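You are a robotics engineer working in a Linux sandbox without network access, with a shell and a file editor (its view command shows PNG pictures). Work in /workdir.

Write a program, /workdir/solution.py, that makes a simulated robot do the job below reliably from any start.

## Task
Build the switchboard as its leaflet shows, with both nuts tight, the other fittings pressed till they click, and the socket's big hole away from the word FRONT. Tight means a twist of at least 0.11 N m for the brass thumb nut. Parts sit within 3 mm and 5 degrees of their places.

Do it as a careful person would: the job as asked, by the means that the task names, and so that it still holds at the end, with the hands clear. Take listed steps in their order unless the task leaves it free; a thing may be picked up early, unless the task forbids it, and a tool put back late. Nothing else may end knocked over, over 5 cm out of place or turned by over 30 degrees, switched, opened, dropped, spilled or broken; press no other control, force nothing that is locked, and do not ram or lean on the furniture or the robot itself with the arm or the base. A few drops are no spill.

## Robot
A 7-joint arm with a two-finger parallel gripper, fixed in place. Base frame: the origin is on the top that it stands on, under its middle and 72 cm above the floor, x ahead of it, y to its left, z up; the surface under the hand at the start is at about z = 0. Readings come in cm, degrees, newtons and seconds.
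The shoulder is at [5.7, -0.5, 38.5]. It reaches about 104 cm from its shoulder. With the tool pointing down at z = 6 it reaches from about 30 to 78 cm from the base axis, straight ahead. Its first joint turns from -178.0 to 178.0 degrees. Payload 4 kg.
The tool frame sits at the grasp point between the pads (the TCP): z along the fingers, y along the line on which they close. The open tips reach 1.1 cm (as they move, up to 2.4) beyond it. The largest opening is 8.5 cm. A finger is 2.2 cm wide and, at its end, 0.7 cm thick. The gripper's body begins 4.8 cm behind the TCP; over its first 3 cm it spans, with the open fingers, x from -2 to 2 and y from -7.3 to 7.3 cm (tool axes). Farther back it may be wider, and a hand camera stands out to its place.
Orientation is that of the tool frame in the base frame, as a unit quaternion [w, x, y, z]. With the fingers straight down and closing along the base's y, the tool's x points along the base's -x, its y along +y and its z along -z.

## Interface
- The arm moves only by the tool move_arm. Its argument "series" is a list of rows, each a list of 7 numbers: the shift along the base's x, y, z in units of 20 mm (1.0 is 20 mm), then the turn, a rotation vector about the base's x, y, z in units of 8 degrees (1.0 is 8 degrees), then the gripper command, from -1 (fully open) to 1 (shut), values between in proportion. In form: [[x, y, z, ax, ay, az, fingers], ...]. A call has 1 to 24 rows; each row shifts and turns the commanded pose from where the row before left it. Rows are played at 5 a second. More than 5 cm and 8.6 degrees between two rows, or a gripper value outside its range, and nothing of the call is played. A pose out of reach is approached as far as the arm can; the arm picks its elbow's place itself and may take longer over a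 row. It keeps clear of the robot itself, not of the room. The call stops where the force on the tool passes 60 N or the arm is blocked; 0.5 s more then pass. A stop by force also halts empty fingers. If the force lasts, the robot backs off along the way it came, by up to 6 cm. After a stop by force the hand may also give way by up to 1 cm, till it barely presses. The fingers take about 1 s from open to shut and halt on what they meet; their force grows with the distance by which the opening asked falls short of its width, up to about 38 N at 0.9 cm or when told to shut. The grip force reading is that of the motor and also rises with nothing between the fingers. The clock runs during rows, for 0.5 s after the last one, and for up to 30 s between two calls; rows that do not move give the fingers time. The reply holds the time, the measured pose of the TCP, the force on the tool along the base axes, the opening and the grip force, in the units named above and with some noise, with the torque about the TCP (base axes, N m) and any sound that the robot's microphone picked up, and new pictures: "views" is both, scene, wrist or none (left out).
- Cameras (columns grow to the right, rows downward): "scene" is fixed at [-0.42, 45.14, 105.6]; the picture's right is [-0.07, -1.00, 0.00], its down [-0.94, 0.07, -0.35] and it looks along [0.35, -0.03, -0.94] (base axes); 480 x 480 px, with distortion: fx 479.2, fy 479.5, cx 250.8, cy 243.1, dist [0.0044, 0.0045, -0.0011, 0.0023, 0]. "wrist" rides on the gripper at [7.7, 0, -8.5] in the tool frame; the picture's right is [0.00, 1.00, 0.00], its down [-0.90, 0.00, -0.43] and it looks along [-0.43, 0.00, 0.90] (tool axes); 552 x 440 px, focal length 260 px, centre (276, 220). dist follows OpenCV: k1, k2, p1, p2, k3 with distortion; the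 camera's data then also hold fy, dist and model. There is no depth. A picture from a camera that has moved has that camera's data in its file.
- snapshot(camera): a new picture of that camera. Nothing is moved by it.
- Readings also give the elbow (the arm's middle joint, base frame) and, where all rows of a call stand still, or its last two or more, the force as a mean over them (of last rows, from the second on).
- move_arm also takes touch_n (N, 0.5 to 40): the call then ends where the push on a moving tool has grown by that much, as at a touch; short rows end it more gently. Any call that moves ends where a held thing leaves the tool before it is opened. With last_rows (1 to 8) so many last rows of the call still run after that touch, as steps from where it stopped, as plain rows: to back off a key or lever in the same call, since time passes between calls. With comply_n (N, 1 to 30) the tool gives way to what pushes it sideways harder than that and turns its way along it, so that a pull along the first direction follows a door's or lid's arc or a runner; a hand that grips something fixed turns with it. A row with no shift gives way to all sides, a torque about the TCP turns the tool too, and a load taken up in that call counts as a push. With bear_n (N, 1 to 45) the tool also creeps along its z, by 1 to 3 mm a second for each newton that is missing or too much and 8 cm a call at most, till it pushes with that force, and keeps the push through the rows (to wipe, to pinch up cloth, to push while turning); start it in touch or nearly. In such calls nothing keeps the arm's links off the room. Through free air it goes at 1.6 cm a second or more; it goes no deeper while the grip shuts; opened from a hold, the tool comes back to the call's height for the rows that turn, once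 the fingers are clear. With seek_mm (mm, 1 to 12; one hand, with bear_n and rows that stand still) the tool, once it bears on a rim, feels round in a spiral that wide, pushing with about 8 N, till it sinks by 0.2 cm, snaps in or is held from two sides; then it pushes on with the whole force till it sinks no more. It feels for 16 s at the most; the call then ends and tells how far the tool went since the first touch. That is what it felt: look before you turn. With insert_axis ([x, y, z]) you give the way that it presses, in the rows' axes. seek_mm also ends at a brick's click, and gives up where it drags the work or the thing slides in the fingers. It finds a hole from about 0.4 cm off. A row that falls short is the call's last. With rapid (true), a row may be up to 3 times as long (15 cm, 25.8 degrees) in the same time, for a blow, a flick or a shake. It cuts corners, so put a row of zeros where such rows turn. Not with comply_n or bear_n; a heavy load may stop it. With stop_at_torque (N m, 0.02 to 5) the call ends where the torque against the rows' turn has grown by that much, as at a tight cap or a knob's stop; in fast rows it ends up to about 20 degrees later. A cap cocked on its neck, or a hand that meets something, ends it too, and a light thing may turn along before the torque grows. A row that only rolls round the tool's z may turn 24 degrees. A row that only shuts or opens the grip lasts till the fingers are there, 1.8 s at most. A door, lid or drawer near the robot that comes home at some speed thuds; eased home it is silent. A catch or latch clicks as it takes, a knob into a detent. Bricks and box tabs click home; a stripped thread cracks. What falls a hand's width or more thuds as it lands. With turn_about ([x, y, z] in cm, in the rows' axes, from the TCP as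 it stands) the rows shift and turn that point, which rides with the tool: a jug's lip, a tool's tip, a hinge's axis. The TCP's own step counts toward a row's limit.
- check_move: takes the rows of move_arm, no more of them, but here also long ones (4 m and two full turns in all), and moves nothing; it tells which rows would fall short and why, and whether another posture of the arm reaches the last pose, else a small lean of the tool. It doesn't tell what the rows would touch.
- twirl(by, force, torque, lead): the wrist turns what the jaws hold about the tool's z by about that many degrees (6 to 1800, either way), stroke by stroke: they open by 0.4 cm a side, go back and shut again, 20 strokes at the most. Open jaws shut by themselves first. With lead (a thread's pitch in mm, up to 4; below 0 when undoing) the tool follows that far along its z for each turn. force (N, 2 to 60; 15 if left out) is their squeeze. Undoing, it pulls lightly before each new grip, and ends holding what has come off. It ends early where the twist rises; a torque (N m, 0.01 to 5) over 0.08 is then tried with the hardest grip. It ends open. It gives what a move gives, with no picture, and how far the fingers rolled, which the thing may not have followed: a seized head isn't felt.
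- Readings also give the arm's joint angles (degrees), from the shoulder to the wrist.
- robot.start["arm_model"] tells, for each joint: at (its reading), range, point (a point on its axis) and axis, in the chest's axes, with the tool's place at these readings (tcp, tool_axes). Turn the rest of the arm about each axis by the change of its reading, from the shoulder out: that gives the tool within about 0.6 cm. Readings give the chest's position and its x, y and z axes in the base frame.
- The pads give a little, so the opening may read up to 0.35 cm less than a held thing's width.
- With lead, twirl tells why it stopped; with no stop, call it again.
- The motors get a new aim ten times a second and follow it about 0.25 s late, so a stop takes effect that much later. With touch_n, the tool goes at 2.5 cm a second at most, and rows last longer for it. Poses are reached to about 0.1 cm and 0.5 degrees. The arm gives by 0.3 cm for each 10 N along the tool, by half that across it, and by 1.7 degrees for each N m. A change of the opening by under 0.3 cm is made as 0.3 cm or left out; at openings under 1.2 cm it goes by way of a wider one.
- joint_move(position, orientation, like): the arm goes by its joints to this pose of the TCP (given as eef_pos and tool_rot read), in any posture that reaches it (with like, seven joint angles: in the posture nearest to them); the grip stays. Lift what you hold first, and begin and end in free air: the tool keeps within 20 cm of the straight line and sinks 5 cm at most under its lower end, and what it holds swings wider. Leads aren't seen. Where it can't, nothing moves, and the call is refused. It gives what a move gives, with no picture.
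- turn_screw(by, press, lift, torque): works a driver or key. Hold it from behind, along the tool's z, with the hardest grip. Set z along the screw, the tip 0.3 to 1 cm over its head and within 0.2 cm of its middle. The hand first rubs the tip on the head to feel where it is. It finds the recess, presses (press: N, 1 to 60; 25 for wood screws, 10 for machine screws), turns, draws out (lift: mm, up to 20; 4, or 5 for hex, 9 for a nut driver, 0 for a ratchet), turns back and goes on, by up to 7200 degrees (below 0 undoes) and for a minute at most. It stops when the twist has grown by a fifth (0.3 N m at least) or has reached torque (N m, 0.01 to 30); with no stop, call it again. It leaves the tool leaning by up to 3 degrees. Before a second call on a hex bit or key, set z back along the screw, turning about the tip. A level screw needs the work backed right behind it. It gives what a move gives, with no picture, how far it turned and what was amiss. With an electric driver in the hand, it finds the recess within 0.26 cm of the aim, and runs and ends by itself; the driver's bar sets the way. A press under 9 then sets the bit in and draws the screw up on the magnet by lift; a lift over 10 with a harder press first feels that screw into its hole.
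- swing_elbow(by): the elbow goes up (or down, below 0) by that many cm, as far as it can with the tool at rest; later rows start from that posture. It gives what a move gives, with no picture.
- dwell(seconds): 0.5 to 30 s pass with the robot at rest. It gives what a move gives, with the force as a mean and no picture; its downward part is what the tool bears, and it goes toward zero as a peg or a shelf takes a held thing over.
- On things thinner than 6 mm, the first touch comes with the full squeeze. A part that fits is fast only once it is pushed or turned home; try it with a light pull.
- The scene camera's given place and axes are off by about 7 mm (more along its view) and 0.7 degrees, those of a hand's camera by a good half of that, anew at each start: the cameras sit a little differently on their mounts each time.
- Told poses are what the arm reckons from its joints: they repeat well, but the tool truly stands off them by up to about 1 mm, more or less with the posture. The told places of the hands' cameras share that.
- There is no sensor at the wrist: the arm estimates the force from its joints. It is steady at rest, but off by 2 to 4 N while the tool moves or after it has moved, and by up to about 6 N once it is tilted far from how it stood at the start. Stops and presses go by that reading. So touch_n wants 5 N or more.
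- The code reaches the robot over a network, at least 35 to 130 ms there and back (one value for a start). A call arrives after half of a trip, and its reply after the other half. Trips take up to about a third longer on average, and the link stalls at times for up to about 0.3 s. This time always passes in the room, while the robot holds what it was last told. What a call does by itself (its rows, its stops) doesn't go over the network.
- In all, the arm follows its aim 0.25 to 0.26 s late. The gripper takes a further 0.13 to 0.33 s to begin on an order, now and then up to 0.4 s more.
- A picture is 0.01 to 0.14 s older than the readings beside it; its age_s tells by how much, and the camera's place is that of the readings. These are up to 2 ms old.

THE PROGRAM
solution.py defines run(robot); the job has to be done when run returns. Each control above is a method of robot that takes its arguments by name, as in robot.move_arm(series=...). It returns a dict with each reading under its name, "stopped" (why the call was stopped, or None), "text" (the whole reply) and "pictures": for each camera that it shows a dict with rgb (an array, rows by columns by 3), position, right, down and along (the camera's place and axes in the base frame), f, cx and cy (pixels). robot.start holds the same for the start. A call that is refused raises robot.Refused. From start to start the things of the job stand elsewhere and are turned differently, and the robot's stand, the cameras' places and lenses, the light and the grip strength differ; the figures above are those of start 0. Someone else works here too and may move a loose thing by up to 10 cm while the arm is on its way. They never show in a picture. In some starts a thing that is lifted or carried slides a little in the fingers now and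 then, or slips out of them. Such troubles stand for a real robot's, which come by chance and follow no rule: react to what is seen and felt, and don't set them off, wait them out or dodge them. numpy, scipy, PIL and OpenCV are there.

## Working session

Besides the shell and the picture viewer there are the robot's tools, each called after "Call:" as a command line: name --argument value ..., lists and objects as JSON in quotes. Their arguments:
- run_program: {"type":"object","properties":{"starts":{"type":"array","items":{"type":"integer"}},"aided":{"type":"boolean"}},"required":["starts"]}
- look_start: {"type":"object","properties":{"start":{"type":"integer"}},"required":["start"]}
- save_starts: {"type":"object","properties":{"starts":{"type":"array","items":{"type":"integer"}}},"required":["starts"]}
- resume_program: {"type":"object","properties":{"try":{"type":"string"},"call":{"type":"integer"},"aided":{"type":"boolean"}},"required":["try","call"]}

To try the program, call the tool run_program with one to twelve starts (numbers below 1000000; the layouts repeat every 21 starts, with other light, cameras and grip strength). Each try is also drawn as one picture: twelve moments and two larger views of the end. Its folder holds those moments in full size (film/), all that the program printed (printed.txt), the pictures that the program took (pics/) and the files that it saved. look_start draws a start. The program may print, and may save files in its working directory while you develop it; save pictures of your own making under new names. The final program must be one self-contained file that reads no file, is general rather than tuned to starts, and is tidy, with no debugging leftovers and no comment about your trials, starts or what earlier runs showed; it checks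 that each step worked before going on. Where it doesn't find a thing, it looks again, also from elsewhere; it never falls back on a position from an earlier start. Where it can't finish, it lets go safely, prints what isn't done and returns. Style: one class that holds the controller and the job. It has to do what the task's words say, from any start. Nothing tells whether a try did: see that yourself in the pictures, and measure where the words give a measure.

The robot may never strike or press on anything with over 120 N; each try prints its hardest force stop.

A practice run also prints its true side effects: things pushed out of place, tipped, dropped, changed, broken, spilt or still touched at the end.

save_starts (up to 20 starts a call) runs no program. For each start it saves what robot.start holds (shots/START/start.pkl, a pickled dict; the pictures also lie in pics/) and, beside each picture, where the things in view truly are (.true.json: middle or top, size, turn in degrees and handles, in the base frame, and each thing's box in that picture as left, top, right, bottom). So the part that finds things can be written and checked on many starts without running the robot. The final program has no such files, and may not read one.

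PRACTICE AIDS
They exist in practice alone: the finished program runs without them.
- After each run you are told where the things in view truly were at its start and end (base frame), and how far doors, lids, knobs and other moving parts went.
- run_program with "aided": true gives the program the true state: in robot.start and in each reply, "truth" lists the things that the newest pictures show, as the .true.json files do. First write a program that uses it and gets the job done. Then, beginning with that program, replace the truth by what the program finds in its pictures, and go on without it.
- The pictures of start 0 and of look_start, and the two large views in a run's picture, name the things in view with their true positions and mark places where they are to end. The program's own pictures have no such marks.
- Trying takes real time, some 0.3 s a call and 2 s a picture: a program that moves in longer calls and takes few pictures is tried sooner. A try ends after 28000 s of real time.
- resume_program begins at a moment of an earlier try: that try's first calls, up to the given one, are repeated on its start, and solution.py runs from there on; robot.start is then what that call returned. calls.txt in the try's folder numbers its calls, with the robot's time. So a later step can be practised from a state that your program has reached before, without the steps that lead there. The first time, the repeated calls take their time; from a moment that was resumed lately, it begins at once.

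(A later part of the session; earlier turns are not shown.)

```bash
cd /workdir && wc -l src/*.py && cat src/g_job.py
```

```text
   66 src/a_geometry.py
  108 src/b_shapes.py
  108 src/c_robot.py
  328 src/d_vision.py
  148 src/e_search.py
  186 src/f_plan.py
  636 src/g_job.py
 1580 total

# ---------------------------------------------------------------------------------------------
# The controller and the job

ATTEMPTS = 8
ASSEMBLY_SPREAD = (.3, .3, .06, .05, .05, .6)
HOLD_SPREAD = (.15, .06, .2, .4, 3., .6)


class SwitchboardBuilder:
    """Surveys the table, then fetches, lines up and fits the parts in the leaflet's order.

    A step that goes wrong raises a RuntimeError; the hand is then freed and the step begun again.
    """

    def __init__(self, robot):
        self.robot = robot
        self.reply = robot.start
        self.aim = self.tool = self.measured_pose()
        self.opening = OPEN
        self.lens, self.wood = np.eye(4), None
        self.free = blank_map()
        self.distances = distances_of(self.free)
        self.base = self.grid = self.held = self.grasp = self.last_seen = None
        self.loose, self.hints, self.blocks = [], [], []
        self.steps = list(LEAFLET)
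        self.module_widths = []
        self.clicked = False

    # ----- Talking to the robot

    def measured_pose(self):
        w, x, y, z = self.reply['tool_rot']
        return pose(Rotation.from_quat([x, y, z, w]).as_matrix(), self.reply['eef_pos'])

    def call(self, control, **arguments):
        """Runs a control, and notes where the tool is, what was heard and whether the part is still held."""
        self.reply = getattr(self.robot, control)(**arguments)
        self.tool = self.measured_pose()
        text = self.reply['text']
        self.clicked |= any(line.startswith('heard') and ('snap' in line or 'click' in line) for line in text.split('\n'))
        if self.reply['stopped'] or 'out of reach' in text or control != 'move_arm' or 'bear_n' in arguments:
            self.aim = self.tool
        if self.held:
            self.held.pose = self.tool @ self.grasp.hold
            if self.reply['grip_width'] < .5 * self.grasp.width or 'left the tool' in (self.reply['stopped'] or ''):
                self.last_seen, self.held = self.held, None
                raise RuntimeError(f'the {self.last_seen.kind} slipped out of the fingers')
        return not self.reply['stopped'] and 'out of reach' not in text

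    def rows_to(self, path, step=4.9, angle=8.5):
        rows, start = [], self.aim
        fingers = float(np.clip(1 - 2 * self.opening / OPEN, -1, 1))
        for end, length in zip(path, np.broadcast_to(step, len(path))):
            shift, rotation = end[:3, 3] - start[:3, 3], turn_between(start, end)
            count = int(np.ceil(max(norm(shift) / length, norm(rotation) / angle, 1e-6)))
            rows += [[*(shift / count / 2).tolist(), *(rotation / count / 8).tolist(), fingers]] * count
            start = end
        return rows

    def move(self, path, step=4.9, rest=0, look=False, **guards):
        """Moves the tool along some poses and rests for some rows; tells whether it got to the end."""
        rows = self.rows_to([*path, *[path[-1]] * (3 if look else rest)], step if np.isscalar(step) else
                            [*step, *[1] * (3 if look else rest)])
        self.aim = path[-1]
        for first in range(0, len(rows), 24):
            views = {'views': 'wrist'} if look and first + 24 >= len(rows) else {}
            if not self.call('move_arm', series=rows[first:first + 24], **views, **guards):
                return False
        return True

    def set_fingers(self, opening):
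        self.opening = opening
        self.move([self.aim], rest=2)

    def settle(self, goal):
        """Brings the tool's measured pose, not just its aim, to a goal."""
        self.move([goal], step=1.2, rest=2)
        if not within(self.tool, shifted(goal, Z * (self.tool - goal)[2, 3]), .03, .2):
            self.move([goal @ inv(self.tool) @ self.aim], step=1.2, rest=2)

    def picture(self):
        """The picture of the last call, or else a new one."""
        if 'wrist' not in self.reply.get('pictures', {}):
            self.move([self.aim], look=True)
        return develop(self.reply['pictures']['wrist'], self.tool, self.reply['grip_width'], self.lens, self.wood)

    def in_reach(self, path):
        picked = np.unique(np.linspace(0, len(path) - 1, 22).round().astype(int))
        rows = self.rows_to([path[index] for index in picked], 99, 179)
        return 'every row is in reach' in self.robot.check_move(series=rows)['text']

    # ----- Getting about

    def assembly(self):
        return [member for root in (self.base, self.grid) if root for member in [root, *root.riders]]

    def scenery(self, but=None):
        return [thing for thing in self.assembly() + self.loose if thing is not but]

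    def room(self, tools, opening, but=None, load=np.zeros((0, 4))):
        return clearance(tools, opening, self.distances, self.scenery(but) + self.blocks, load)

    def routes(self, goal):
        """Ways to a pose with the room along them, cheapest first: up, perhaps in towards the robot, over and down."""
        ends = polar(np.array([self.aim, goal]))
        load = part_balls(self.held, self.grasp.hold) if self.held else np.zeros((0, 4))
        opening = self.grasp.width if self.held else max(self.opening, self.reply['grip_width'])
        pulls = [(0, 0), (0, -10), (0, -22), (9, -14), (-9, -14), (0, 8)]
        options = []
        for rise, *pair in product((0, 3, 6, 10, 16, 24), pulls, pulls):
            tops = ends.copy()
            tops[:, 2] = min(ends[:, 2].max() + rise, max(ends[:, 2].max(), 36))
            vias = tops + np.c_[pair, np.zeros((2, 4))]
            corners = np.array([ends[0], tops[0], *vias, tops[1], ends[1]])
            options.append((norm(np.diff(corners[:, :3], axis=0), axis=1).sum() / 4, corners))
        routes = []
        for length, corners in sorted(options, key=lambda option: option[0])[:120]:
            if routes and length > routes[0][0]:
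                break
            path = trace(corners)
            room = np.minimum(self.room(path, opening, load=load), table_room(path, opening) + 1)
            away = norm(path[:, None, :3, 3] - path[[0, -1], :3, 3], axis=2)
            lack = np.minimum((room[[0, -1]] + .25 * away).min(1), 2.5) - room
            cost = length + 10 * (np.maximum(lack, 0) ** 2).sum() + 100 * (strain(path[1:]) >= 50).sum()
            routes = sorted(routes + [(cost, path, room)], key=lambda route: route[0])
        return [route[1:] for route in routes]

    def travel(self, goal, then=(), look=False):
        """Goes round the obstacles to a pose, from which some further poses have to be in reach."""
        for attempt in range(2):
            for path, room in self.routes(goal)[:3]:
                if self.in_reach([*path, *then]):
                    if not self.move(path, np.where(room < 1.5, 2.5, 4.9), look=look):
                        raise RuntimeError('the arm was stopped on its way')
                    return
            if attempt == 0:
                self.unwind(goal)
        raise RuntimeError('a pose is out of reach')

    def unwind(self, goal):
        """Goes up, and there puts the arm into its plain posture."""
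        start, end = polar(np.array([self.aim, goal]))
        high = from_polar(np.array([[np.clip(start[0], -85, 85), 45, 36, 0, 0, 0]]))[0]
        self.move(self.routes(high)[0][0])
        x, y, z, w = Rotation.from_matrix(high[:3, :3]).as_quat()
        self.call('joint_move', position=high[:3, 3].tolist(), orientation=[w, x, y, z],
                  like=[float(np.clip(start[0], -85, 85)), 15, 0, 95, 0, 70, 0])

    def look_from(self, eye, point, heading=None):
        """Takes a picture of a point from as near to an eye's place, and to a heading, as there is room."""
        tools, costs = [], []
        inward = (SHOULDER - point) * [1, 1, 0] / norm((SHOULDER - point)[:2])
        for turned, pitch, rise, pull in product(range(0, 360, 30), (0, 20, 40, 60), (0, 7, 15), (0, 8, 18, 30, -10)):
            axes = tool_axes(turned, pitch)
            place = eye + Z * rise + inward * pull
            ray = (point - place) @ axes
            if ray[2] > 0 and -.55 < ray[0] / ray[2] < .1 and abs(ray[1]) < .6 * ray[2]:
                tools.append(pose(axes, place - axes @ CAMERA))
                costs.append(rise + 1.5 * abs(pull) + (0 if heading is None else abs(wrap(turned - heading)) / 8))
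        tools = np.array(tools)
        costs += (strain(tools) + squeeze_cost(np.minimum(self.room(tools, OPEN), tools[:, 2, 3] - 9), 3)
                  + norm(polar(tools)[:, 3:] - polar(self.aim[None])[:, 3:], axis=1) / 40)
        self.opening = OPEN
        self.travel(tools[costs.argmin()], look=True)
        return self.picture()

    # ----- Finding the parts

    def survey(self):
        """Looks over the table from an outer and an inner arc, measures the base and lists the parts."""
        scene = self.robot.start['pictures']['scene']
        middle = bearing(scene['position'] - scene['along'] * scene['position'][2] / scene['along'][2] - SHOULDER)
        azimuths = np.linspace(max(middle - 62, -92), min(middle + 54, 92), 4)
        if polar(self.aim[None])[0, 0] > azimuths.mean():
            azimuths = azimuths[::-1]
        self.move([shifted(self.aim, Z * max(0, 33 - self.aim[2, 3]))])
        pictures = []
        for radius, height, pitch, arc in ((47, 44, 33, azimuths), (36, 41, 5, azimuths[::-1])):
            for azimuth in arc:
                axes = tool_axes(azimuth, pitch)
                eye = SHOULDER * [1, 1, 0] + turn(Z * azimuth) @ [radius, 0, height]
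                self.move(trace(polar(np.array([self.aim, pose(axes, eye - axes @ CAMERA)]))), look=True)
                pictures.append(self.picture())
        self.wood = table_tone(np.vstack([tones_of(picture.rgb)[::2, ::2] for picture in pictures]))
        pictures = [develop(picture.shot, picture.tool, picture.opening, self.lens, self.wood) for picture in pictures]
        long_parts = []
        for kind in LONG:
            long_parts += filter(None, [find_long(kind, pictures, long_parts, SHOULDER + 20 * X, 62)])
        long_parts = [part for part in long_parts if part.trust > LIKELY / 2]
        if not long_parts or long_parts[0].kind != 'base':
            raise RuntimeError('the base is not in sight')
        self.base, *self.loose = long_parts
        self.calibrate(pictures, (5, 4, 3, 2))
        self.update_map(pictures)
        pictures += self.study_base()
        self.calibrate(pictures, (4, 3, 2, 2))
        self.take_stock(pictures[:8], SHOULDER, 95)

    def calibrate(self, pictures, reaches):
        """Finds how the camera sits on the hand, from the edges of the long parts."""
        self.lens = fit_edges(pictures, self.scenery(), ON_TABLE, reaches=reaches, lens=self.lens)
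        for picture in pictures:
            mount(picture, self.lens)

    def update_map(self, pictures):
        for picture in pictures:
            carve(self.free, picture, self.scenery())
        self.distances = distances_of(self.free)

    def study_base(self):
        """Looks at the base from both sides, and turns its frame so that FRONT is at the front."""
        pictures = []
        for attempt in range(3):
            frame = self.base.pose
            ends = sorted((1, -1), key=lambda end: -self.aim[:3, 0] @ frame[:3, 0] * end)
            for end, side in zip(ends, (1, -1) if attempt % 2 else (-1, 1)):
                eye = apply(frame, [5 * end, (7 + 2 * attempt) * side, 23])
                pictures.append(self.look_from(eye, middle_of(self.base), bearing(frame[:3, 0] * end)))
            self.follow_assembly(pictures[-2:])
            front, back = np.nan_to_num([lettering(pictures, self.base, side) for side in (-1, 1)], nan=.17)
            if abs(front - back) > .1:
                if back > front:
                    self.base.pose = self.base.pose @ level(0, 0, 0, 180)
                return pictures
        raise RuntimeError('the word FRONT is not in sight')

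    def missing(self, kind):
        """How many parts of a kind's family are still needed but not found."""
        family = family_of(kind)
        return sum(step[0] in family for step in self.steps) - sum(part.kind in family for part in self.loose)

    def on_table(self, point):
        """Whether bare table has been seen next to a point that the arm can get to."""
        column, row = np.rint(cell_of(point)).astype(int)
        return abs(bearing(point - SHOULDER)) < 110 and self.free[0, max(row - 9, 0):row + 10, max(column - 9, 0):column + 10].sum() > 40

    def take_stock(self, pictures, centre, radius, tumbled=False):
        """Adds the missing parts that some pictures show near a place; doubtful ones are kept as hints."""
        found = [find_long(kind, pictures, self.scenery(), centre, min(radius, 60))
                 for kind in LONG[1:] if self.missing(kind) > 0]
        kinds = [kind for kind in HANDLING if kind not in LONG and self.missing(kind) > 0]
        if kinds:
            self.update_map(pictures)
            masks = [unexplained(picture, self.scenery()) for picture in pictures]
            found += [identify(pictures, masks, self.scenery(), spot, kinds, tumbled)
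                      for spot in find_spots(pictures, masks, centre, radius) if self.on_table(spot)]
        for part in sorted(filter(None, found), key=lambda part: -part.trust):
            if all(norm(middle_of(part) - middle_of(other)) > 2 for other in self.loose):
                if part.trust > LIKELY and self.missing(part.kind) > 0:
                    self.loose.append(part)
                elif part.trust > 0:
                    self.hints.append(part)
        self.update_map(pictures)

    def forget(self, part):
        self.loose = [other for other in self.loose if other is not part]

    def candidates(self, kind):
        """The loose parts that may be of a kind, likeliest and nearest first."""
        parts = [part for part in self.loose if part.kind == kind or (part.kind in family_of(kind) and part.pose[2, 2] < .9)]
        return sorted(parts, key=lambda part: (part.kind != kind, part.pose[2, 2] < .9,
                                               norm(middle_of(part) - self.aim[:3, 3])))

    def search(self, kind):
        """Looks for a part where it was last seen, then at doubtful spots, then all over the table."""
        self.loose = [part for part in self.loose if part.kind not in family_of(kind) or self.missing(kind) > 0]
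        hints = [hint for hint in self.hints if hint.kind in family_of(kind)][:3]
        self.hints = [hint for hint in self.hints if hint.kind not in family_of(kind)]
        places = [middle_of(part) * [1, 1, 0] for part in filter(None, [self.last_seen, *hints])]
        middle = bearing(middle_of(self.base) - SHOULDER)
        sweep = [SHOULDER * [1, 1, 0] + turn(Z * azimuth) @ X * radius for radius, spacing in ((27, 40), (50, 26), (75, 20))
< truncated lines 282-342 >
... set down better."""
        grasps = grasps_of(part)
        tools = np.array([grasp.tool for grasp in grasps])
        holds = np.array([grasp.hold for grasp in grasps])
        starts = np.array([backed_off(tool) for tool in tools])
        costs = (np.maximum(strain(tools), strain(starts)) + [abs(grasp.pitch) / 6 + abs(grasp.skew) for grasp in grasps]
                 + norm((polar(starts) - polar(self.aim[None]))[:, 3:], axis=1) / 30)
        costs[(costs > 50 + costs.min()) | (table_room(tools, OPEN) < .6) | (strain(tools) >= 50)] = np.inf
        onward = rest_costs(part.kind, holds, OPEN).min(1)
        for index in np.flatnonzero(costs < np.inf):
            grasp = grasps[index]
            if grasp.final:
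                cost = self.seat_costs(part.kind, self.seats(part.kind, x, grasp.hold), grasp.opening).min()
                grasp.final = cost < 50
                onward[index] = cost if grasp.final else onward[index]
        costs += onward
        best = None
        for index in np.argsort(costs)[:150]:
            if costs[index] == np.inf or (best and costs[index] >= best.cost):
                break
            grasp = grasps[index]
            room = self.room(np.array([backed_off(grasp.tool, gap) for gap in (0, 2, 4.5, STAND_OFF)]), grasp.opening,
                             but or part).min()
            grasp.cost = costs[index] + squeeze_cost(room) + 150 * (room < -.2)
            if not best or grasp.cost < best.cost:
                best = grasp
        return best

    def fetch(self, kind, x):
        """Ends with a part of a kind held so that it can be fitted."""
        for _ in range(14):
            if not self.candidates(kind):
                self.search(kind)
            part = self.candidates(kind)[0]
            grasp = self.plan_grasp(part, x)
            if not grasp:
                raise RuntimeError(f'the {kind} is out of reach')
            self.opening = grasp.opening
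            self.travel(backed_off(grasp.tool), then=[grasp.tool], look=True)
            part = self.recognise(part)
            if not any(part is other for other in self.candidates(kind)):
                continue
            grasp = self.plan_grasp(part, x)
            if grasp and within(self.aim, backed_off(grasp.tool), 3.5, 25) and self.take(part, grasp):
                if grasp.final:
                    return
                self.set_down(x)
        raise RuntimeError(f'the {kind} could not be taken')

    def take(self, part, grasp):
        """Closes the fingers on a part and lifts it; tells whether they hold what was expected."""
        self.opening = grasp.opening
        self.move([backed_off(grasp.tool, 5)], step=2.5)
        if not self.move([grasp.tool], step=.5, touch_n=10) and not within(self.tool, grasp.tool, .3, 3):
            raise RuntimeError(f'the fingers met something on the way to the {part.kind}')
        self.set_fingers(0)
        width = self.reply['grip_width']
        across = (part.kind == 'regulator' and grasp.final and self.module_widths
                  and width > np.median(self.module_widths) + .055)
        if across or not -.4 < width - grasp.width < .25:
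            part.pose = part.pose @ level(0, 0, 0, 90 * bool(across))
            self.let_go(grasp.opening)
            return False
        if part.kind in NARROW and grasp.final:
            self.module_widths.append(width)
        error = inv(self.tool) @ grasp.tool
        grasp.hold = shifted(grasp.hold, error[:3, 3] * [1, 0, 1])
        self.forget(part)
        self.held, self.grasp = part, grasp
        self.move([shifted(self.aim, 3 * Z)], step=1.5)
        return True

    def let_go(self, opening):
        """Opens the fingers and draws them back."""
        self.held = None
        self.set_fingers(opening)
        self.move([shifted(backed_off(self.aim, 4), 1.5 * Z)], step=2)

    def plan_set_down(self, x):
        """Where to set the held part down: on bare table, upright if it can be, and so that it is easy to take again."""
        part, hold, opening = self.held, self.grasp.hold, opening_for(self.grasp.width)
        spots = np.array([SHOULDER * [1, 1, 0] + turn(Z * azimuth) @ X * radius
                          for radius in range(30, 68, 5) for azimuth in range(-90, 91, 5)])
        room = room_at(spots + 2 * Z, self.distances, self.scenery() + self.blocks)
        costs = (norm(spots - middle_of(part), axis=1) + norm(spots - middle_of(self.base), axis=1)) / 12
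        costs += 3 * np.maximum(9 - room, 0)
        chosen = [index for index in np.argsort(costs) if room[index] > 3.5][:60 if part.kind in LONG else 25]
        rest_cost = rest_costs(part.kind, hold[None], opening)[0]
        tilt, quarters = rests_of(part.kind)[rest_cost.argmin()]
        frames = np.array([level(*spots[index], yaw) @ resting(part.kind, tilt)
                           for index in chosen for yaw in range(0, 360, 20)])
        tools = frames @ inv(hold)
        starts = np.array([backed_off(tool, 5) for tool in tools])
        room = np.minimum(self.room(tools, opening, load=part_balls(part, hold)), self.room(starts, opening))
        costs = (np.repeat(costs[chosen], 18) + np.maximum(strain(tools), strain(starts)) + squeeze_cost(room, 2.5)
                 + norm((polar(tools) - polar(self.aim[None]))[:, 3:], axis=1) / 40)
        options = []
        for index in np.argsort(costs)[:12]:
            onward = self.plan_grasp(new_thing(part.kind, frames[index]), x)
            options.append((costs[index] + (onward.cost if onward else 999), index))
            if onward and onward.cost < 100 * quarters + 20 + 12 * (quarters > 0):
                break
        return tools[min(options)[1]]

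    def set_down(self, x):
        part = self.held
        for _ in range(3):
            place = self.plan_set_down(x)
            self.travel(shifted(place, 2.5 * Z), then=[place, backed_off(place, 5)])
            self.move([shifted(place, -.1 * Z)], step=.4, touch_n=7)
            if (self.tool - place)[2, 3] < 1.2:
                break
            self.blocks.append(new_thing('socket', level(*middle_of(part)[:2])))
            self.move([shifted(self.aim, 3 * Z)], step=1.5)
        part.pose = place @ self.grasp.hold
        self.loose.append(part)
        self.let_go(opening_for(self.grasp.width))

    # ----- Fitting

    def measure_hold(self, picture):
        """Measures how the part sits in the fingers; tells whether it could."""
        guesses = []
        for slide, pitch in product((0, .4, .9), (0, 9, -9)):
            pivot = self.tool @ pose(position=Z * (tip_reach(self.grasp.width) - .4))
            guess = new_thing(self.held.kind, pivot @ pose(turn(Y * pitch), Z * slide) @ inv(pivot) @ self.held.pose)
            fit_edges([picture], [guess], HOLD_SPREAD, axes=self.tool[:3, :3], reaches=(5, 3, 2))
            guesses.append(guess)
            if guesses[0].agreement > .55:
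                break
        best = max(guesses, key=lambda guess: guess.agreement + .08 * (guess is guesses[0]))
        self.held.pose, self.grasp.hold = best.pose, inv(self.tool) @ best.pose
        return best.agreement > .2

    def line_up(self, kind, x):
        """Brings the held part over its place, by what the camera shows of both; returns the tool's pose at home."""
        way = HANDLING[kind]
        lift = Z * (way.hover - way.seat)
        seats = self.seats(kind, x, self.grasp.hold)
        choice = (self.seat_costs(kind, seats, self.grasp.opening)
                  + np.abs(polar(seats)[:, 5] - polar(self.aim[None])[0, 5]) / 40).argmin()
        seat = seats[choice]
        self.travel(shifted(seat, lift), then=[seat], look=True)
        for _ in range(4):
            picture = self.picture()
            if not self.measure_hold(picture):
                raise RuntimeError(f'the {kind} has shifted in the fingers')
            if not self.follow_assembly([picture]):
                self.find_assembly(picture)
            seats = self.seats(kind, x, self.grasp.hold)
            seat = min(seats, key=lambda seat: difference(seat, self.tool)[1])
            if -seat[2, 2] < np.cos(np.radians(way.lean + 14)):
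                raise RuntimeError(f'the {kind} has turned in the fingers')
            if within(self.tool, shifted(seat, lift), .5, 2.5):
                return seat
            if within(self.tool, shifted(seat, lift), 2, 30):
                self.move([shifted(seat, lift)], step=1.2, look=True)
            else:
                self.travel(shifted(seat, lift), then=[seat], look=True)
        raise RuntimeError(f'the {kind} could not be lined up')

    def find_assembly(self, picture):
        """Finds the base after it has been moved, and carries over what is on it."""
        self.move([shifted(self.aim, 14 * Z)], look=True)
        pictures, before = [self.picture()], self.base.pose
        guesses = [new_thing('base', before @ level(x, y, 0, yaw))
                   for x, y, yaw in product(range(-8, 9, 8), range(-8, 9, 8), range(-30, 31, 5))]
        masks = [unexplained(pictures[0], [self.held] if self.held else [])]
        best = max((match(pictures, masks, guesses[k:k + 13], 5)[0] for k in range(0, len(guesses), 13)),
                   key=lambda guess: guess.score)
        for root in filter(None, (self.base, self.grid)):
            move_thing(root, best.pose @ inv(before))
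        if not (self.follow_assembly(pictures) and self.follow_assembly(pictures)):
            raise RuntimeError('the base is not where it was')

    def insert(self, kind, seat):
        """Lowers the part into its place, feeling for it if it meets the rim."""
        way = HANDLING[kind]
        gap = way.mouth - way.seat
        above = shifted(seat, Z * (gap + .35))
        if kind == 'terminal':
            self.move([shifted(seat, Z * (self.tool - seat)[2, 3])], step=1.2)
            if not self.move([above], step=.5, touch_n=10):
                raise RuntimeError('something is in the way of the terminal block')
        self.settle(above)
        self.move([shifted(self.aim, -Z * (gap + .5))], step=.25, touch_n=7)
        if (self.tool - seat)[2, 3] > gap - .2:
            self.move([self.aim], rest=2, bear_n=10, seek_mm=3, insert_axis=[0, 0, -1])
        if (self.tool - seat)[2, 3] > gap - .2:
            self.move([shifted(self.aim, Z * (way.hover - way.mouth))], step=.8)
            return False
        return True

    def push(self, force, depth):
        """Pushes down till the force is there, then eases off."""
        start = self.aim
        self.move([shifted(start, -Z * depth)], step=.15, touch_n=force)
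        reached = self.tool
        self.move([shifted(reached, Z * .05)], rest=1)
        return reached

    def press_home(self, kind, seat):
        """Presses a part till it clicks: first in the grip, then with the finger tips on top of it."""
        way, part = HANDLING[kind], self.held
        if not self.clicked:
            self.push(20, (self.tool - seat)[2, 3] + 1.3)
        home = seat @ self.grasp.hold
        self.let_go(self.grasp.width + 1.2)
        part.pose = home
        top = part.shape.size[2] if kind != 'regulator' else 3.6
        axes = seat[:3, :3]
        contact = pose(axes, apply(home, Z * (top + 1.1 * abs(axes[2, 0]))) - axes[:, 2] * tip_reach(way.presser))
        for force in (30, 40):
            if self.clicked:
                return True
            self.opening = way.presser
            self.move([shifted(contact, Z * 3.4)], rest=4)
            self.move([shifted(contact, -Z * .1)], step=.4, touch_n=6)
            self.push(force, (self.tool - contact)[2, 3] + 2)
            self.move([shifted(contact, Z * 4)], step=1.5)
        return self.clicked

    def tighten(self, seat):
        """Lets the nut sit on its stud, and twirls it down till it is tight."""
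        middle = apply(self.tool @ self.grasp.hold, [0, 0, 0])
        self.held = None
        self.set_fingers(self.grasp.width + .9)
        axes = tool_axes(bearing(seat[:3, 0]))
        self.settle(pose(axes, middle + Z * (.2 + tip_reach(self.grasp.width))))
        for _ in range(5):
            self.call('twirl', by=1800, force=15, lead=.7, torque=.2)
            if self.reply['stopped']:
                break
        tight = 'rose to the torque' in (self.reply['stopped'] or '')
        sunk = middle[2] + .2 + tip_reach(self.grasp.width) - self.tool[2, 3]
        self.let_go(self.grasp.width + 1.2)
        return tight and sunk > .2

    def fit(self, kind, x):
        """Fits the held part and adds it to the assembly."""
        part = self.held
        self.clicked = False
        for _ in range(3):
            seat = self.line_up(kind, x)
            if self.insert(kind, seat):
                break
        else:
            raise RuntimeError(f'the {kind} does not go in')
        if kind == 'grid':
            if (self.tool - seat)[2, 3] > .3:
                raise RuntimeError('the grid does not go down')
            self.let_go(self.grasp.width + 1.2)
            self.grid = part
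            part.pose = self.base.pose @ level(0, 0, RIM)
            return
        if not (self.tighten(seat) if kind == 'nut' else self.press_home(kind, seat)):
            self.last_seen = part
            raise RuntimeError(f'the {kind} is not fast')
        if kind == 'nut':
            part.pose = self.base.pose @ level(x, 0, GRID_TOP)
        (self.base if kind in ('terminal', 'nut') else self.grid).riders.append(part)

    # ----- The job

    def free_hand(self, x=0):
        """Lifts the hand out of whatever it was doing, and sets down what it holds."""
        self.move([shifted(backed_off(self.aim, 0 if self.held else 3), 3 * Z)], step=.5, touch_n=25)
        if self.held:
            self.set_down(x)

    def complete(self, kind, x):
        for attempt in range(ATTEMPTS):
            try:
                if attempt:
                    self.free_hand(x)
                self.fetch(kind, x)
                self.fit(kind, x)
                return
            except (RuntimeError, self.robot.Refused) as error:
                print(f'Setback: {error}.')
        raise RuntimeError(f'the {kind} could not be fitted')

    def withdraw(self):
        try:
            self.free_hand()
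            azimuth = np.clip(polar(self.aim[None])[0, 0], -80, 80)
            self.travel(from_polar(np.array([[azimuth, 42, 28, 0, 0, 0]]))[0])
        except (RuntimeError, self.robot.Refused) as error:
            print(f'The hand could not be parked: {error}.')

    def build(self):
        try:
            self.survey()
            while self.steps:
                self.complete(*self.steps[0])
                self.steps.pop(0)
            print('The switchboard is built.')
        except (RuntimeError, self.robot.Refused) as error:
            print(f'Stopped, as {error}. Not fitted: {", ".join(kind for kind, _ in self.steps)}.')
        self.withdraw()


def run(robot):
    SwitchboardBuilder(robot).build()
```

```bash
cd /workdir && cat src/a_geometry.py src/c_robot.py src/f_plan.py
```

```text
"""Builds the switchboard as its leaflet shows.

Lengths are in cm, angles in degrees, and poses are 4 x 4 matrices in the robot's base frame.
A part's frame has its origin in the middle of its underside, x along the board (to the right as
seen from FRONT), y away from FRONT and z up.
"""
from functools import lru_cache
from itertools import product
from types import SimpleNamespace

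import cv2
import numpy as np
from scipy.spatial.transform import Rotation

# ---------------------------------------------------------------------------------------------
# Poses

X, Y, Z = np.eye(3)
inv = np.linalg.inv
norm = np.linalg.norm


def pose(rotation=np.eye(3), position=(0, 0, 0)):
    matrix = np.eye(4)
    matrix[:3, :3], matrix[:3, 3] = rotation, position
    return matrix


def turn(vector):
    """The rotation matrix of a rotation vector."""
    return cv2.Rodrigues(np.radians(np.asarray(vector, float)))[0]


def turns(vectors):
    return Rotation.from_rotvec(vectors, degrees=True).as_matrix()


def turn_between(start, end):
    """The rotation vector, in the outer frame, that leads from one pose to another."""
    return Rotation.from_matrix(end[:3, :3] @ start[:3, :3].T).as_rotvec(degrees=True)


def level(x, y, z=0., yaw=0.):
    return pose(turn(Z * yaw), (x, y, z))


def nudge(change):
    """The pose of three shifts and a rotation vector."""
    return pose(turn(change[3:6]), change[:3])


def shifted(frame, offset):
    return pose(frame[:3, :3], frame[:3, 3] + offset)


def apply(frame, points):
    return np.asarray(points) @ frame[:3, :3].T + frame[:3, 3]


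def bearing(vector):
    return np.degrees(np.arctan2(vector[1], vector[0]))


def wrap(angle):
    return (angle + 180) % 360 - 180


# ---------------------------------------------------------------------------------------------
# The arm and the hand

SHOULDER = np.array([6., 0., 38.48])
UPPER_ARM, FOREARM, HAND = 42.08, 31.44, 30.95
OPEN = 8.53
CAMERA = np.array([7.7, 0., -8.5])


def tip_reach(opening):
    """How far the finger tips lie beyond the tool frame."""
    return np.sqrt(5.75 ** 2 - (3.7 - (OPEN - opening) / 2) ** 2) - 3.3


def tool_axes(heading, pitch=0.):
    """The hand with its camera side towards a heading, its fingers lifted that way by the pitch."""
    return turn(Z * heading) @ turn(-Y * pitch) @ np.diag([1., -1., -1.])


def finger_pieces(opening):
    """Half thickness and outline (y, z in the tool frame) of a finger's pad, its back and its links."""
    y, z = opening / 2, tip_reach(opening)
    return [(1.1, [(y, z), (y + .7, z), (y + .7, z - 3.75), (y, z - 3.75)]),
            (.8, [(y + .7, z - .4), (y + 1.3, z - 1.2), (y + 1.4, z - 3.4), (y + 2.9, z - 4.5), (y + .2, z - 4.5)]),
            (1.5, [(y + .2, z - 4.1), (y + 3.1, z - 4.6), (max(y + 3.1, 6.), -6.), (6.8, -8.5), (.7, -7.7)])]



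def hand_balls(opening):
    """Balls (x, y, z, radius in the tool frame) that cover the hand; the first twelve are the fingers' ends."""
    y, z = opening / 2, tip_reach(opening)
    finger = [(.6, y + .35, z - .5, .5), (.4, y + .65, z - 1.6, .75), (.4, y + .65, z - 2.9, .75),
              (.4, y + 1.7, z - 5.4, 1.4), (.4, 5.3, -7.3, 1.6)]
    return np.array([(i * x, j * y, z, radius) for x, y, z, radius in finger for i in (-1, 1) for j in (-1, 1)]
                    + [(0, 0, -z, 3.8) for z in (9, 12, 15)] + [(0, 0, -z, 4.7) for z in (19, 23, 27, HAND)]
                    + [(8.3, 0, -9.7, 2.5)] + [(5.5, y, -15.5, 2.5) for y in (-3, 0, 3)])


def carried(tools, points):
    """Where points of the tool frame are for each of several poses."""
    return points @ tools[:, :3, :3].transpose(0, 2, 1) + tools[:, None, :3, 3]


def table_room(tools, opening):
    """How high the hand, but for the fingers' ends, stays over the table."""
    balls = hand_balls(opening)[12:]
    return (carried(tools, balls[:, :3])[..., 2] - balls[:, 3]).min(1)


def polar(tools):
    """Poses as the wrist's azimuth and radius, the tool's height, its lean (two angles) and its twist."""
    wrist = tools[:, :3, 3] - HAND * tools[:, :3, 2] - SHOULDER
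    azimuth = bearing(wrist.T)
    local = turns(np.outer(-azimuth, Z)) @ tools[:, :3, :3] @ tool_axes(0)
    twist = np.degrees(np.arctan2(local[:, 1, 0] - local[:, 0, 1], local[:, 0, 0] + local[:, 1, 1]))
    lean = Rotation.from_matrix(local @ turns(np.outer(-twist, Z))).as_rotvec(degrees=True)
    return np.c_[azimuth, norm(wrist[:, :2], axis=1), tools[:, 2, 3], lean[:, :2], twist]


def from_polar(rows):
    around = turns(np.outer(rows[:, 0], Z))
    tools = np.tile(np.eye(4), (len(rows), 1, 1))
    tools[:, :3, :3] = around @ turns(rows[:, 3:6] * [1, 1, 0]) @ turns(np.outer(rows[:, 5], Z)) @ tool_axes(0)
    tools[:, :3, 3] = SHOULDER + around[:, :, 0] * rows[:, 1:2] + HAND * tools[:, :3, 2]
    tools[:, 2, 3] = rows[:, 2]
    return tools


def forearm(tools):
    """The places of the wrist and of the raised elbow."""
    wrist = tools[:, :3, 3] - HAND * tools[:, :3, 2]
    distance = norm(wrist - SHOULDER, axis=1, keepdims=True)
    line = (wrist - SHOULDER) / distance
    up = Z - line * line[:, 2:]
    along = np.clip((UPPER_ARM ** 2 - FOREARM ** 2 + distance ** 2) / 2 / distance, 0, UPPER_ARM)
    return wrist, SHOULDER + along * line + np.sqrt(UPPER_ARM ** 2 - along ** 2) * up / norm(up, axis=1, keepdims=True)


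def strain(tools):
    """How awkward poses are for the arm: 0 is easy, 50 and more is out of reach."""
    wrist, elbow = forearm(tools)
    distance = norm(wrist - SHOULDER, axis=1)
    bend = np.degrees(np.arccos(np.clip(((wrist - elbow) * tools[:, :3, 2]).sum(1) / FOREARM, -1, 1)))
    azimuth, radius, *_, twist = polar(tools).T
    slack = np.array([distance - 24.7, 72.6 - distance, radius - 17, (108 - bend) / 8, (101 - np.abs(azimuth)) / 2,
                      (160 - np.abs(twist)) / 15])
    return (np.maximum(3 - slack, 0) + 50 * (slack < 0)).sum(0) + np.abs(twist) / 60


def difference(start, end):
    """The distance and the angle between two poses."""
    return norm(end[:3, 3] - start[:3, 3]), norm(turn_between(start, end))


def within(start, end, distance, angle):
    return bool((np.array(difference(start, end)) <= (distance, angle)).all())


def trace(corners):
    """Poses, a row apart, along straight lines between corners in polar terms."""
    rows = [corners[:1]]
    for start, end in zip(corners, corners[1:]):
        azimuth, radius, height, *lean, twist = end - start
        sweep = np.radians(azimuth) * (max(start[1], end[1]) + norm(start[3:5]) / 2)
        count = max((norm([sweep, radius, 1.5 * height]) + norm(lean) * .3) / 4.4, norm([*lean, azimuth + twist]) / 8)
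        rows.append(np.linspace(start, end, int(np.ceil(count)) + 1)[1:])
    return from_polar(np.vstack(rows))

# ---------------------------------------------------------------------------------------------
# The room for the hand. For each of some heights, a map tells over which cells of the table a
# camera has looked through to bare wood; above such a ray nothing stands.

CELL, MAP_CENTRE, MAP_RADIUS = .5, np.array([30., 5.]), 100
HEIGHTS = np.array([0, 1, 2, 3, 4.5, 6, 8, 10, 12, 15, 18, 22, 27, 70])


def blank_map():
    """What is taken for granted: near the robot, nothing is higher than a leaflet."""
    cells = np.dstack(np.meshgrid(*[np.arange(-MAP_RADIUS, MAP_RADIUS + CELL / 2, CELL)] * 2)) + MAP_CENTRE
    free = np.zeros((len(HEIGHTS) - 1, *cells.shape[:2]), np.uint8)
    free[-1] = norm(cells - SHOULDER[:2], axis=2) < 60
    return free


def cell_of(points):
    return (points[..., :2] - MAP_CENTRE + MAP_RADIUS) / CELL


def carve(free, picture, things):
    """Adds to the map what a picture shows; known things count as table, as they are avoided by their shapes."""
    bare = (cv2.blur(FOREIGN[picture.tone], (3, 3)) < .5) | ~unexplained(picture, things, 3)
    _, (view,) = plan_view([picture], [bare & picture.clear], MAP_CENTRE, MAP_RADIUS, 0, CELL)
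    view = cv2.medianBlur((view > .5).astype(np.uint8), 3)
    _, labels, stats, _ = cv2.connectedComponentsWithStats(cv2.erode(view, np.ones((5, 5), np.uint8)))
    large = (stats[:, cv2.CC_STAT_AREA] > 120 / CELL ** 2)[labels] & (labels > 0)
    view &= cv2.dilate(large.astype(np.uint8), np.ones((9, 9), np.uint8))
    eye = picture.camera[:3, 3]
    for index in np.flatnonzero(HEIGHTS[:-1] < eye[2] - 5):
        scale = 1 - HEIGHTS[index] / eye[2]
        free[index:] |= cv2.warpAffine(view, np.c_[np.eye(2) * scale, cell_of(eye) * (1 - scale)], view.shape)


def distances_of(free):
    """For each cell and height, the distance to the nearest cell that may rise above that height."""
    return np.dstack([cv2.distanceTransform(layer, cv2.DIST_L2, 5) * CELL - CELL / 2 for layer in free])


def room_at(points, distances, things):
    """The distance from each point to the nearest obstacle of the map or known thing."""
    cells = np.clip(np.rint(cell_of(points)).astype(int), 0, len(distances) - 1)
    above = np.maximum(points[..., 2:] - HEIGHTS[1:], 0).astype(np.float32)
    beside = distances[cells[..., 1], cells[..., 0]]
    room = np.sqrt((beside * beside + above * above).min(-1))
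    for thing in things:
        shape = thing.shape
        near = norm(points - middle_of(thing), axis=-1) < norm(shape.size) / 2 + 8
        local = apply(inv(thing.pose), points[near])
        boxes = zip(shape.low, shape.high) if thing.kind == 'base' else [(shape.low.min(0), shape.high.max(0))]
        for low, high in boxes:
            room[near] = np.minimum(room[near], norm(local - np.clip(local, low, high), axis=1))
    return room


def part_balls(part, hold):
    """Small balls, in the tool frame, on the outline of a part that is held."""
    shape = part.shape
    spans = [np.linspace(-size / 2, size / 2, 2 + int(size / 4)) for size in shape.size]
    points = apply(hold, np.array(list(product(*spans))) + shape.middle)
    return np.c_[points, np.full(len(points), .2)]


def clearance(tools, opening, distances, things, load=np.zeros((0, 4))):
    """For each pose, the least distance of the hand, its load and the forearm from anything but the table."""
    balls = np.vstack([hand_balls(opening), load])
    wrist, elbow = forearm(tools)
    points = np.hstack([carried(tools, balls[:, :3]), *[(wrist + (elbow - wrist) * k)[:, None] for k in (.2, .4, .6)]])
    return (room_at(points, distances, things) - np.r_[balls[:, 3], 4.7, 4.7, 4.7]).min(1)


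def squeeze_cost(room, comfort=1.5):
    """The cost of coming this near to something; 50 and more means touching it."""
    return 6 * np.maximum(comfort - room, 0) + np.maximum(-room, 0) * 60 + 50 * (room < 0)


# ---------------------------------------------------------------------------------------------
# The leaflet, and the ways to take each part

LEAFLET = [('terminal', 0), ('grid', 0), ('nut', -STUD_X), ('nut', STUD_X),
           ('rocker', -4 * SLOT), ('rocker', -3 * SLOT), ('rocker', -2 * SLOT), ('regulator', -.5 * SLOT),
           ('indicator', SLOT), ('socket', 2.5 * SLOT), ('charger', 4 * SLOT), ('cover', 0), ('knob', -.5 * SLOT)]


def handling(seat, mouth, hover, floor, spins, grips, lean=16, presser=0.):
    """How a part is fitted.

    seat, mouth, hover: the heights of its underside when home, when it meets the rim of its place and
    when it is lined up; floor: how far over its underside the finger tips have to stay; spins: the turns
    that leave it the same; grips: (closing axis, point between the pads, width), the first being the one
    it is fitted with; lean: how far the hand may then lean; presser: the opening that presses it home.
    """
    return SimpleNamespace(**locals())


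def module_handling(slots, spins, presser=0.):
    grips = [(Y, (.25, 0, 3.), 4.5), (X, (0, 0, 3.), slots * (SLOT - .05))] + [(Z, (0, 0, 1.85), 3.7)] * (presser == 0)
    return handling(GRID_TOP - BODY, GRID_TOP, 9.5, 2.45, spins, grips, presser=presser)


ONE_WAY, TWO_WAYS, ANY_WAY = (0,), (0, 180), tuple(range(0, 360, 30))
HANDLING = {
    'terminal': handling(FLOOR, FLOOR + .7, 8.2, .7, TWO_WAYS,
                         [(X, (0, 0, 1.25), 5.4), (Y, (0, 0, 1.), 2.2), (Z, (0, 0, .75), 1.5)], lean=8),
    'grid': handling(RIM, STUD_TOP, 8.6, .08, ONE_WAY, [(X, (SLOT, 0, .68), SLOT + .24), (Y, (0, 0, .68), 5.5)]),
    'nut': handling(STUD_TOP - .55, STUD_TOP, 8.5, .12, ANY_WAY, [(Y, (0, 0, .75), 2.08)]),
    **{kind: module_handling(1, TWO_WAYS) for kind in NARROW},
    'regulator': module_handling(2, TWO_WAYS, presser=2.),
    'socket': module_handling(2, ONE_WAY),
    'cover': handling(GRID_TOP, FACE_TOP, 9.8, .2, TWO_WAYS,
                      [(Y, (0, 0, 1.), 5.8), (Y, (0, 2.62, 1.), .56)], lean=8, presser=4.75),
    'knob': handling(FACE_TOP, 8.9, 10., .4, ANY_WAY, [(Y, (0, 0, 1.15), 2.8)]),
}
PITCHES = (0, 8, -8, 16, -16, 24, -24, 33, -33, 42, -42, 50, -50, 58, -58, 66, -66)
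STAND_OFF = 7.


def family_of(kind):
    """The kinds that look like this one unless their faces show."""
    return next((family for family in (('rocker', 'indicator'), WIDE) if kind in family), (kind,))


def rests_of(kind):
    """The tilts in which a part may be set down, with the quarter turns that they lack to upright."""
    side = 87 if kind in NARROW + WIDE else 90
    lying = [((side, 0, 0), 1), ((-side, 0, 0), 1), ((0, side, 0), 1), ((0, -side, 0), 1), ((180, 0, 0), 2)]
    return [(UPRIGHT, 0)] + lying * (kind not in LONG)


def opening_for(width, skew=0):
    return min(OPEN, width + 1.6 + abs(skew) / 15)


def grasp_pose(point, closing, width, pitch, floor):
    """The tool's pose with a point between its pads and no corner of the finger tips under a floor."""
    down = closing * closing[2] - Z
    along = turn(closing * pitch) @ down / norm(down)
    across = np.cross(closing, along)
    rise, sine, cosine = max(point[2] - floor, .05), abs(across[2]), abs(along[2])
    inset = min(1.1, .5 * rise / (sine + 1e-9))
    depth = min(.8, (rise - inset * sine) / cosine)
    tips = point + along * depth + across * np.sign(across[2]) * (1.1 - inset)
    return pose(np.c_[across, closing, along], tips - along * tip_reach(width))


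def grasps_of(part):
    """The ways to take a part as it lies.

    hold is its pose in the tool frame once gripped; final tells whether it can be fitted so.
    """
    way, grasps = HANDLING[part.kind], []
    skews = (0,) if part.kind in ROUND + LONG else (0, 12, -12)
    for spin, (index, (axis, anchor, width)), sign in product(way.spins, enumerate(way.grips), (1, -1)):
        frame = part.pose @ level(0, 0, 0, spin)
        point, closing = apply(frame, anchor), frame[:3, :3] @ axis * sign
        if abs(closing[2]) > .45 or (part.kind in ROUND and sign < 0):
            continue
        lowest = max(apply(frame, part.shape.corners)[:, 2].min(), 0)
        for pitch in PITCHES:
            final = index == 0 and frame[2, 2] > .9 and abs(pitch) <= way.lean
            if final:
                tool = frame @ grasp_pose(np.array(anchor), axis * sign, width, pitch, way.floor)
            else:
                tool = grasp_pose(point, closing, width, pitch, lowest + .12)
            hold = inv(tool) @ frame
            for skew in skews[:1 if final else 3]:
                skewed = level(*point, skew) @ level(*-point) @ tool if skew else tool
                grasps.append(SimpleNamespace(tool=skewed, hold=hold, width=width, final=final, pitch=pitch, skew=skew,
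                                              opening=opening_for(width, skew)))
    return grasps


def backed_off(tool, distance=STAND_OFF):
    return shifted(tool, -distance * tool[:3, 2])


def rest_costs(kind, holds, opening):
    """For each hold and each tilt of rests_of, the cost of setting a part down so."""
    costs = []
    for tilt, quarters in rests_of(kind):
        tools = resting(kind, tilt) @ inv(holds)
        lean = np.degrees(np.arccos(np.clip(-tools[:, 2, 2], -1, 1)))
        possible = (np.abs(tools[:, 2, 1]) < .2) & (lean < 73) & (table_room(tools, opening) > .6)
        costs.append(np.where(possible, 100 * (1 + quarters) + lean / 6, np.inf))
    return np.array(costs).T
```

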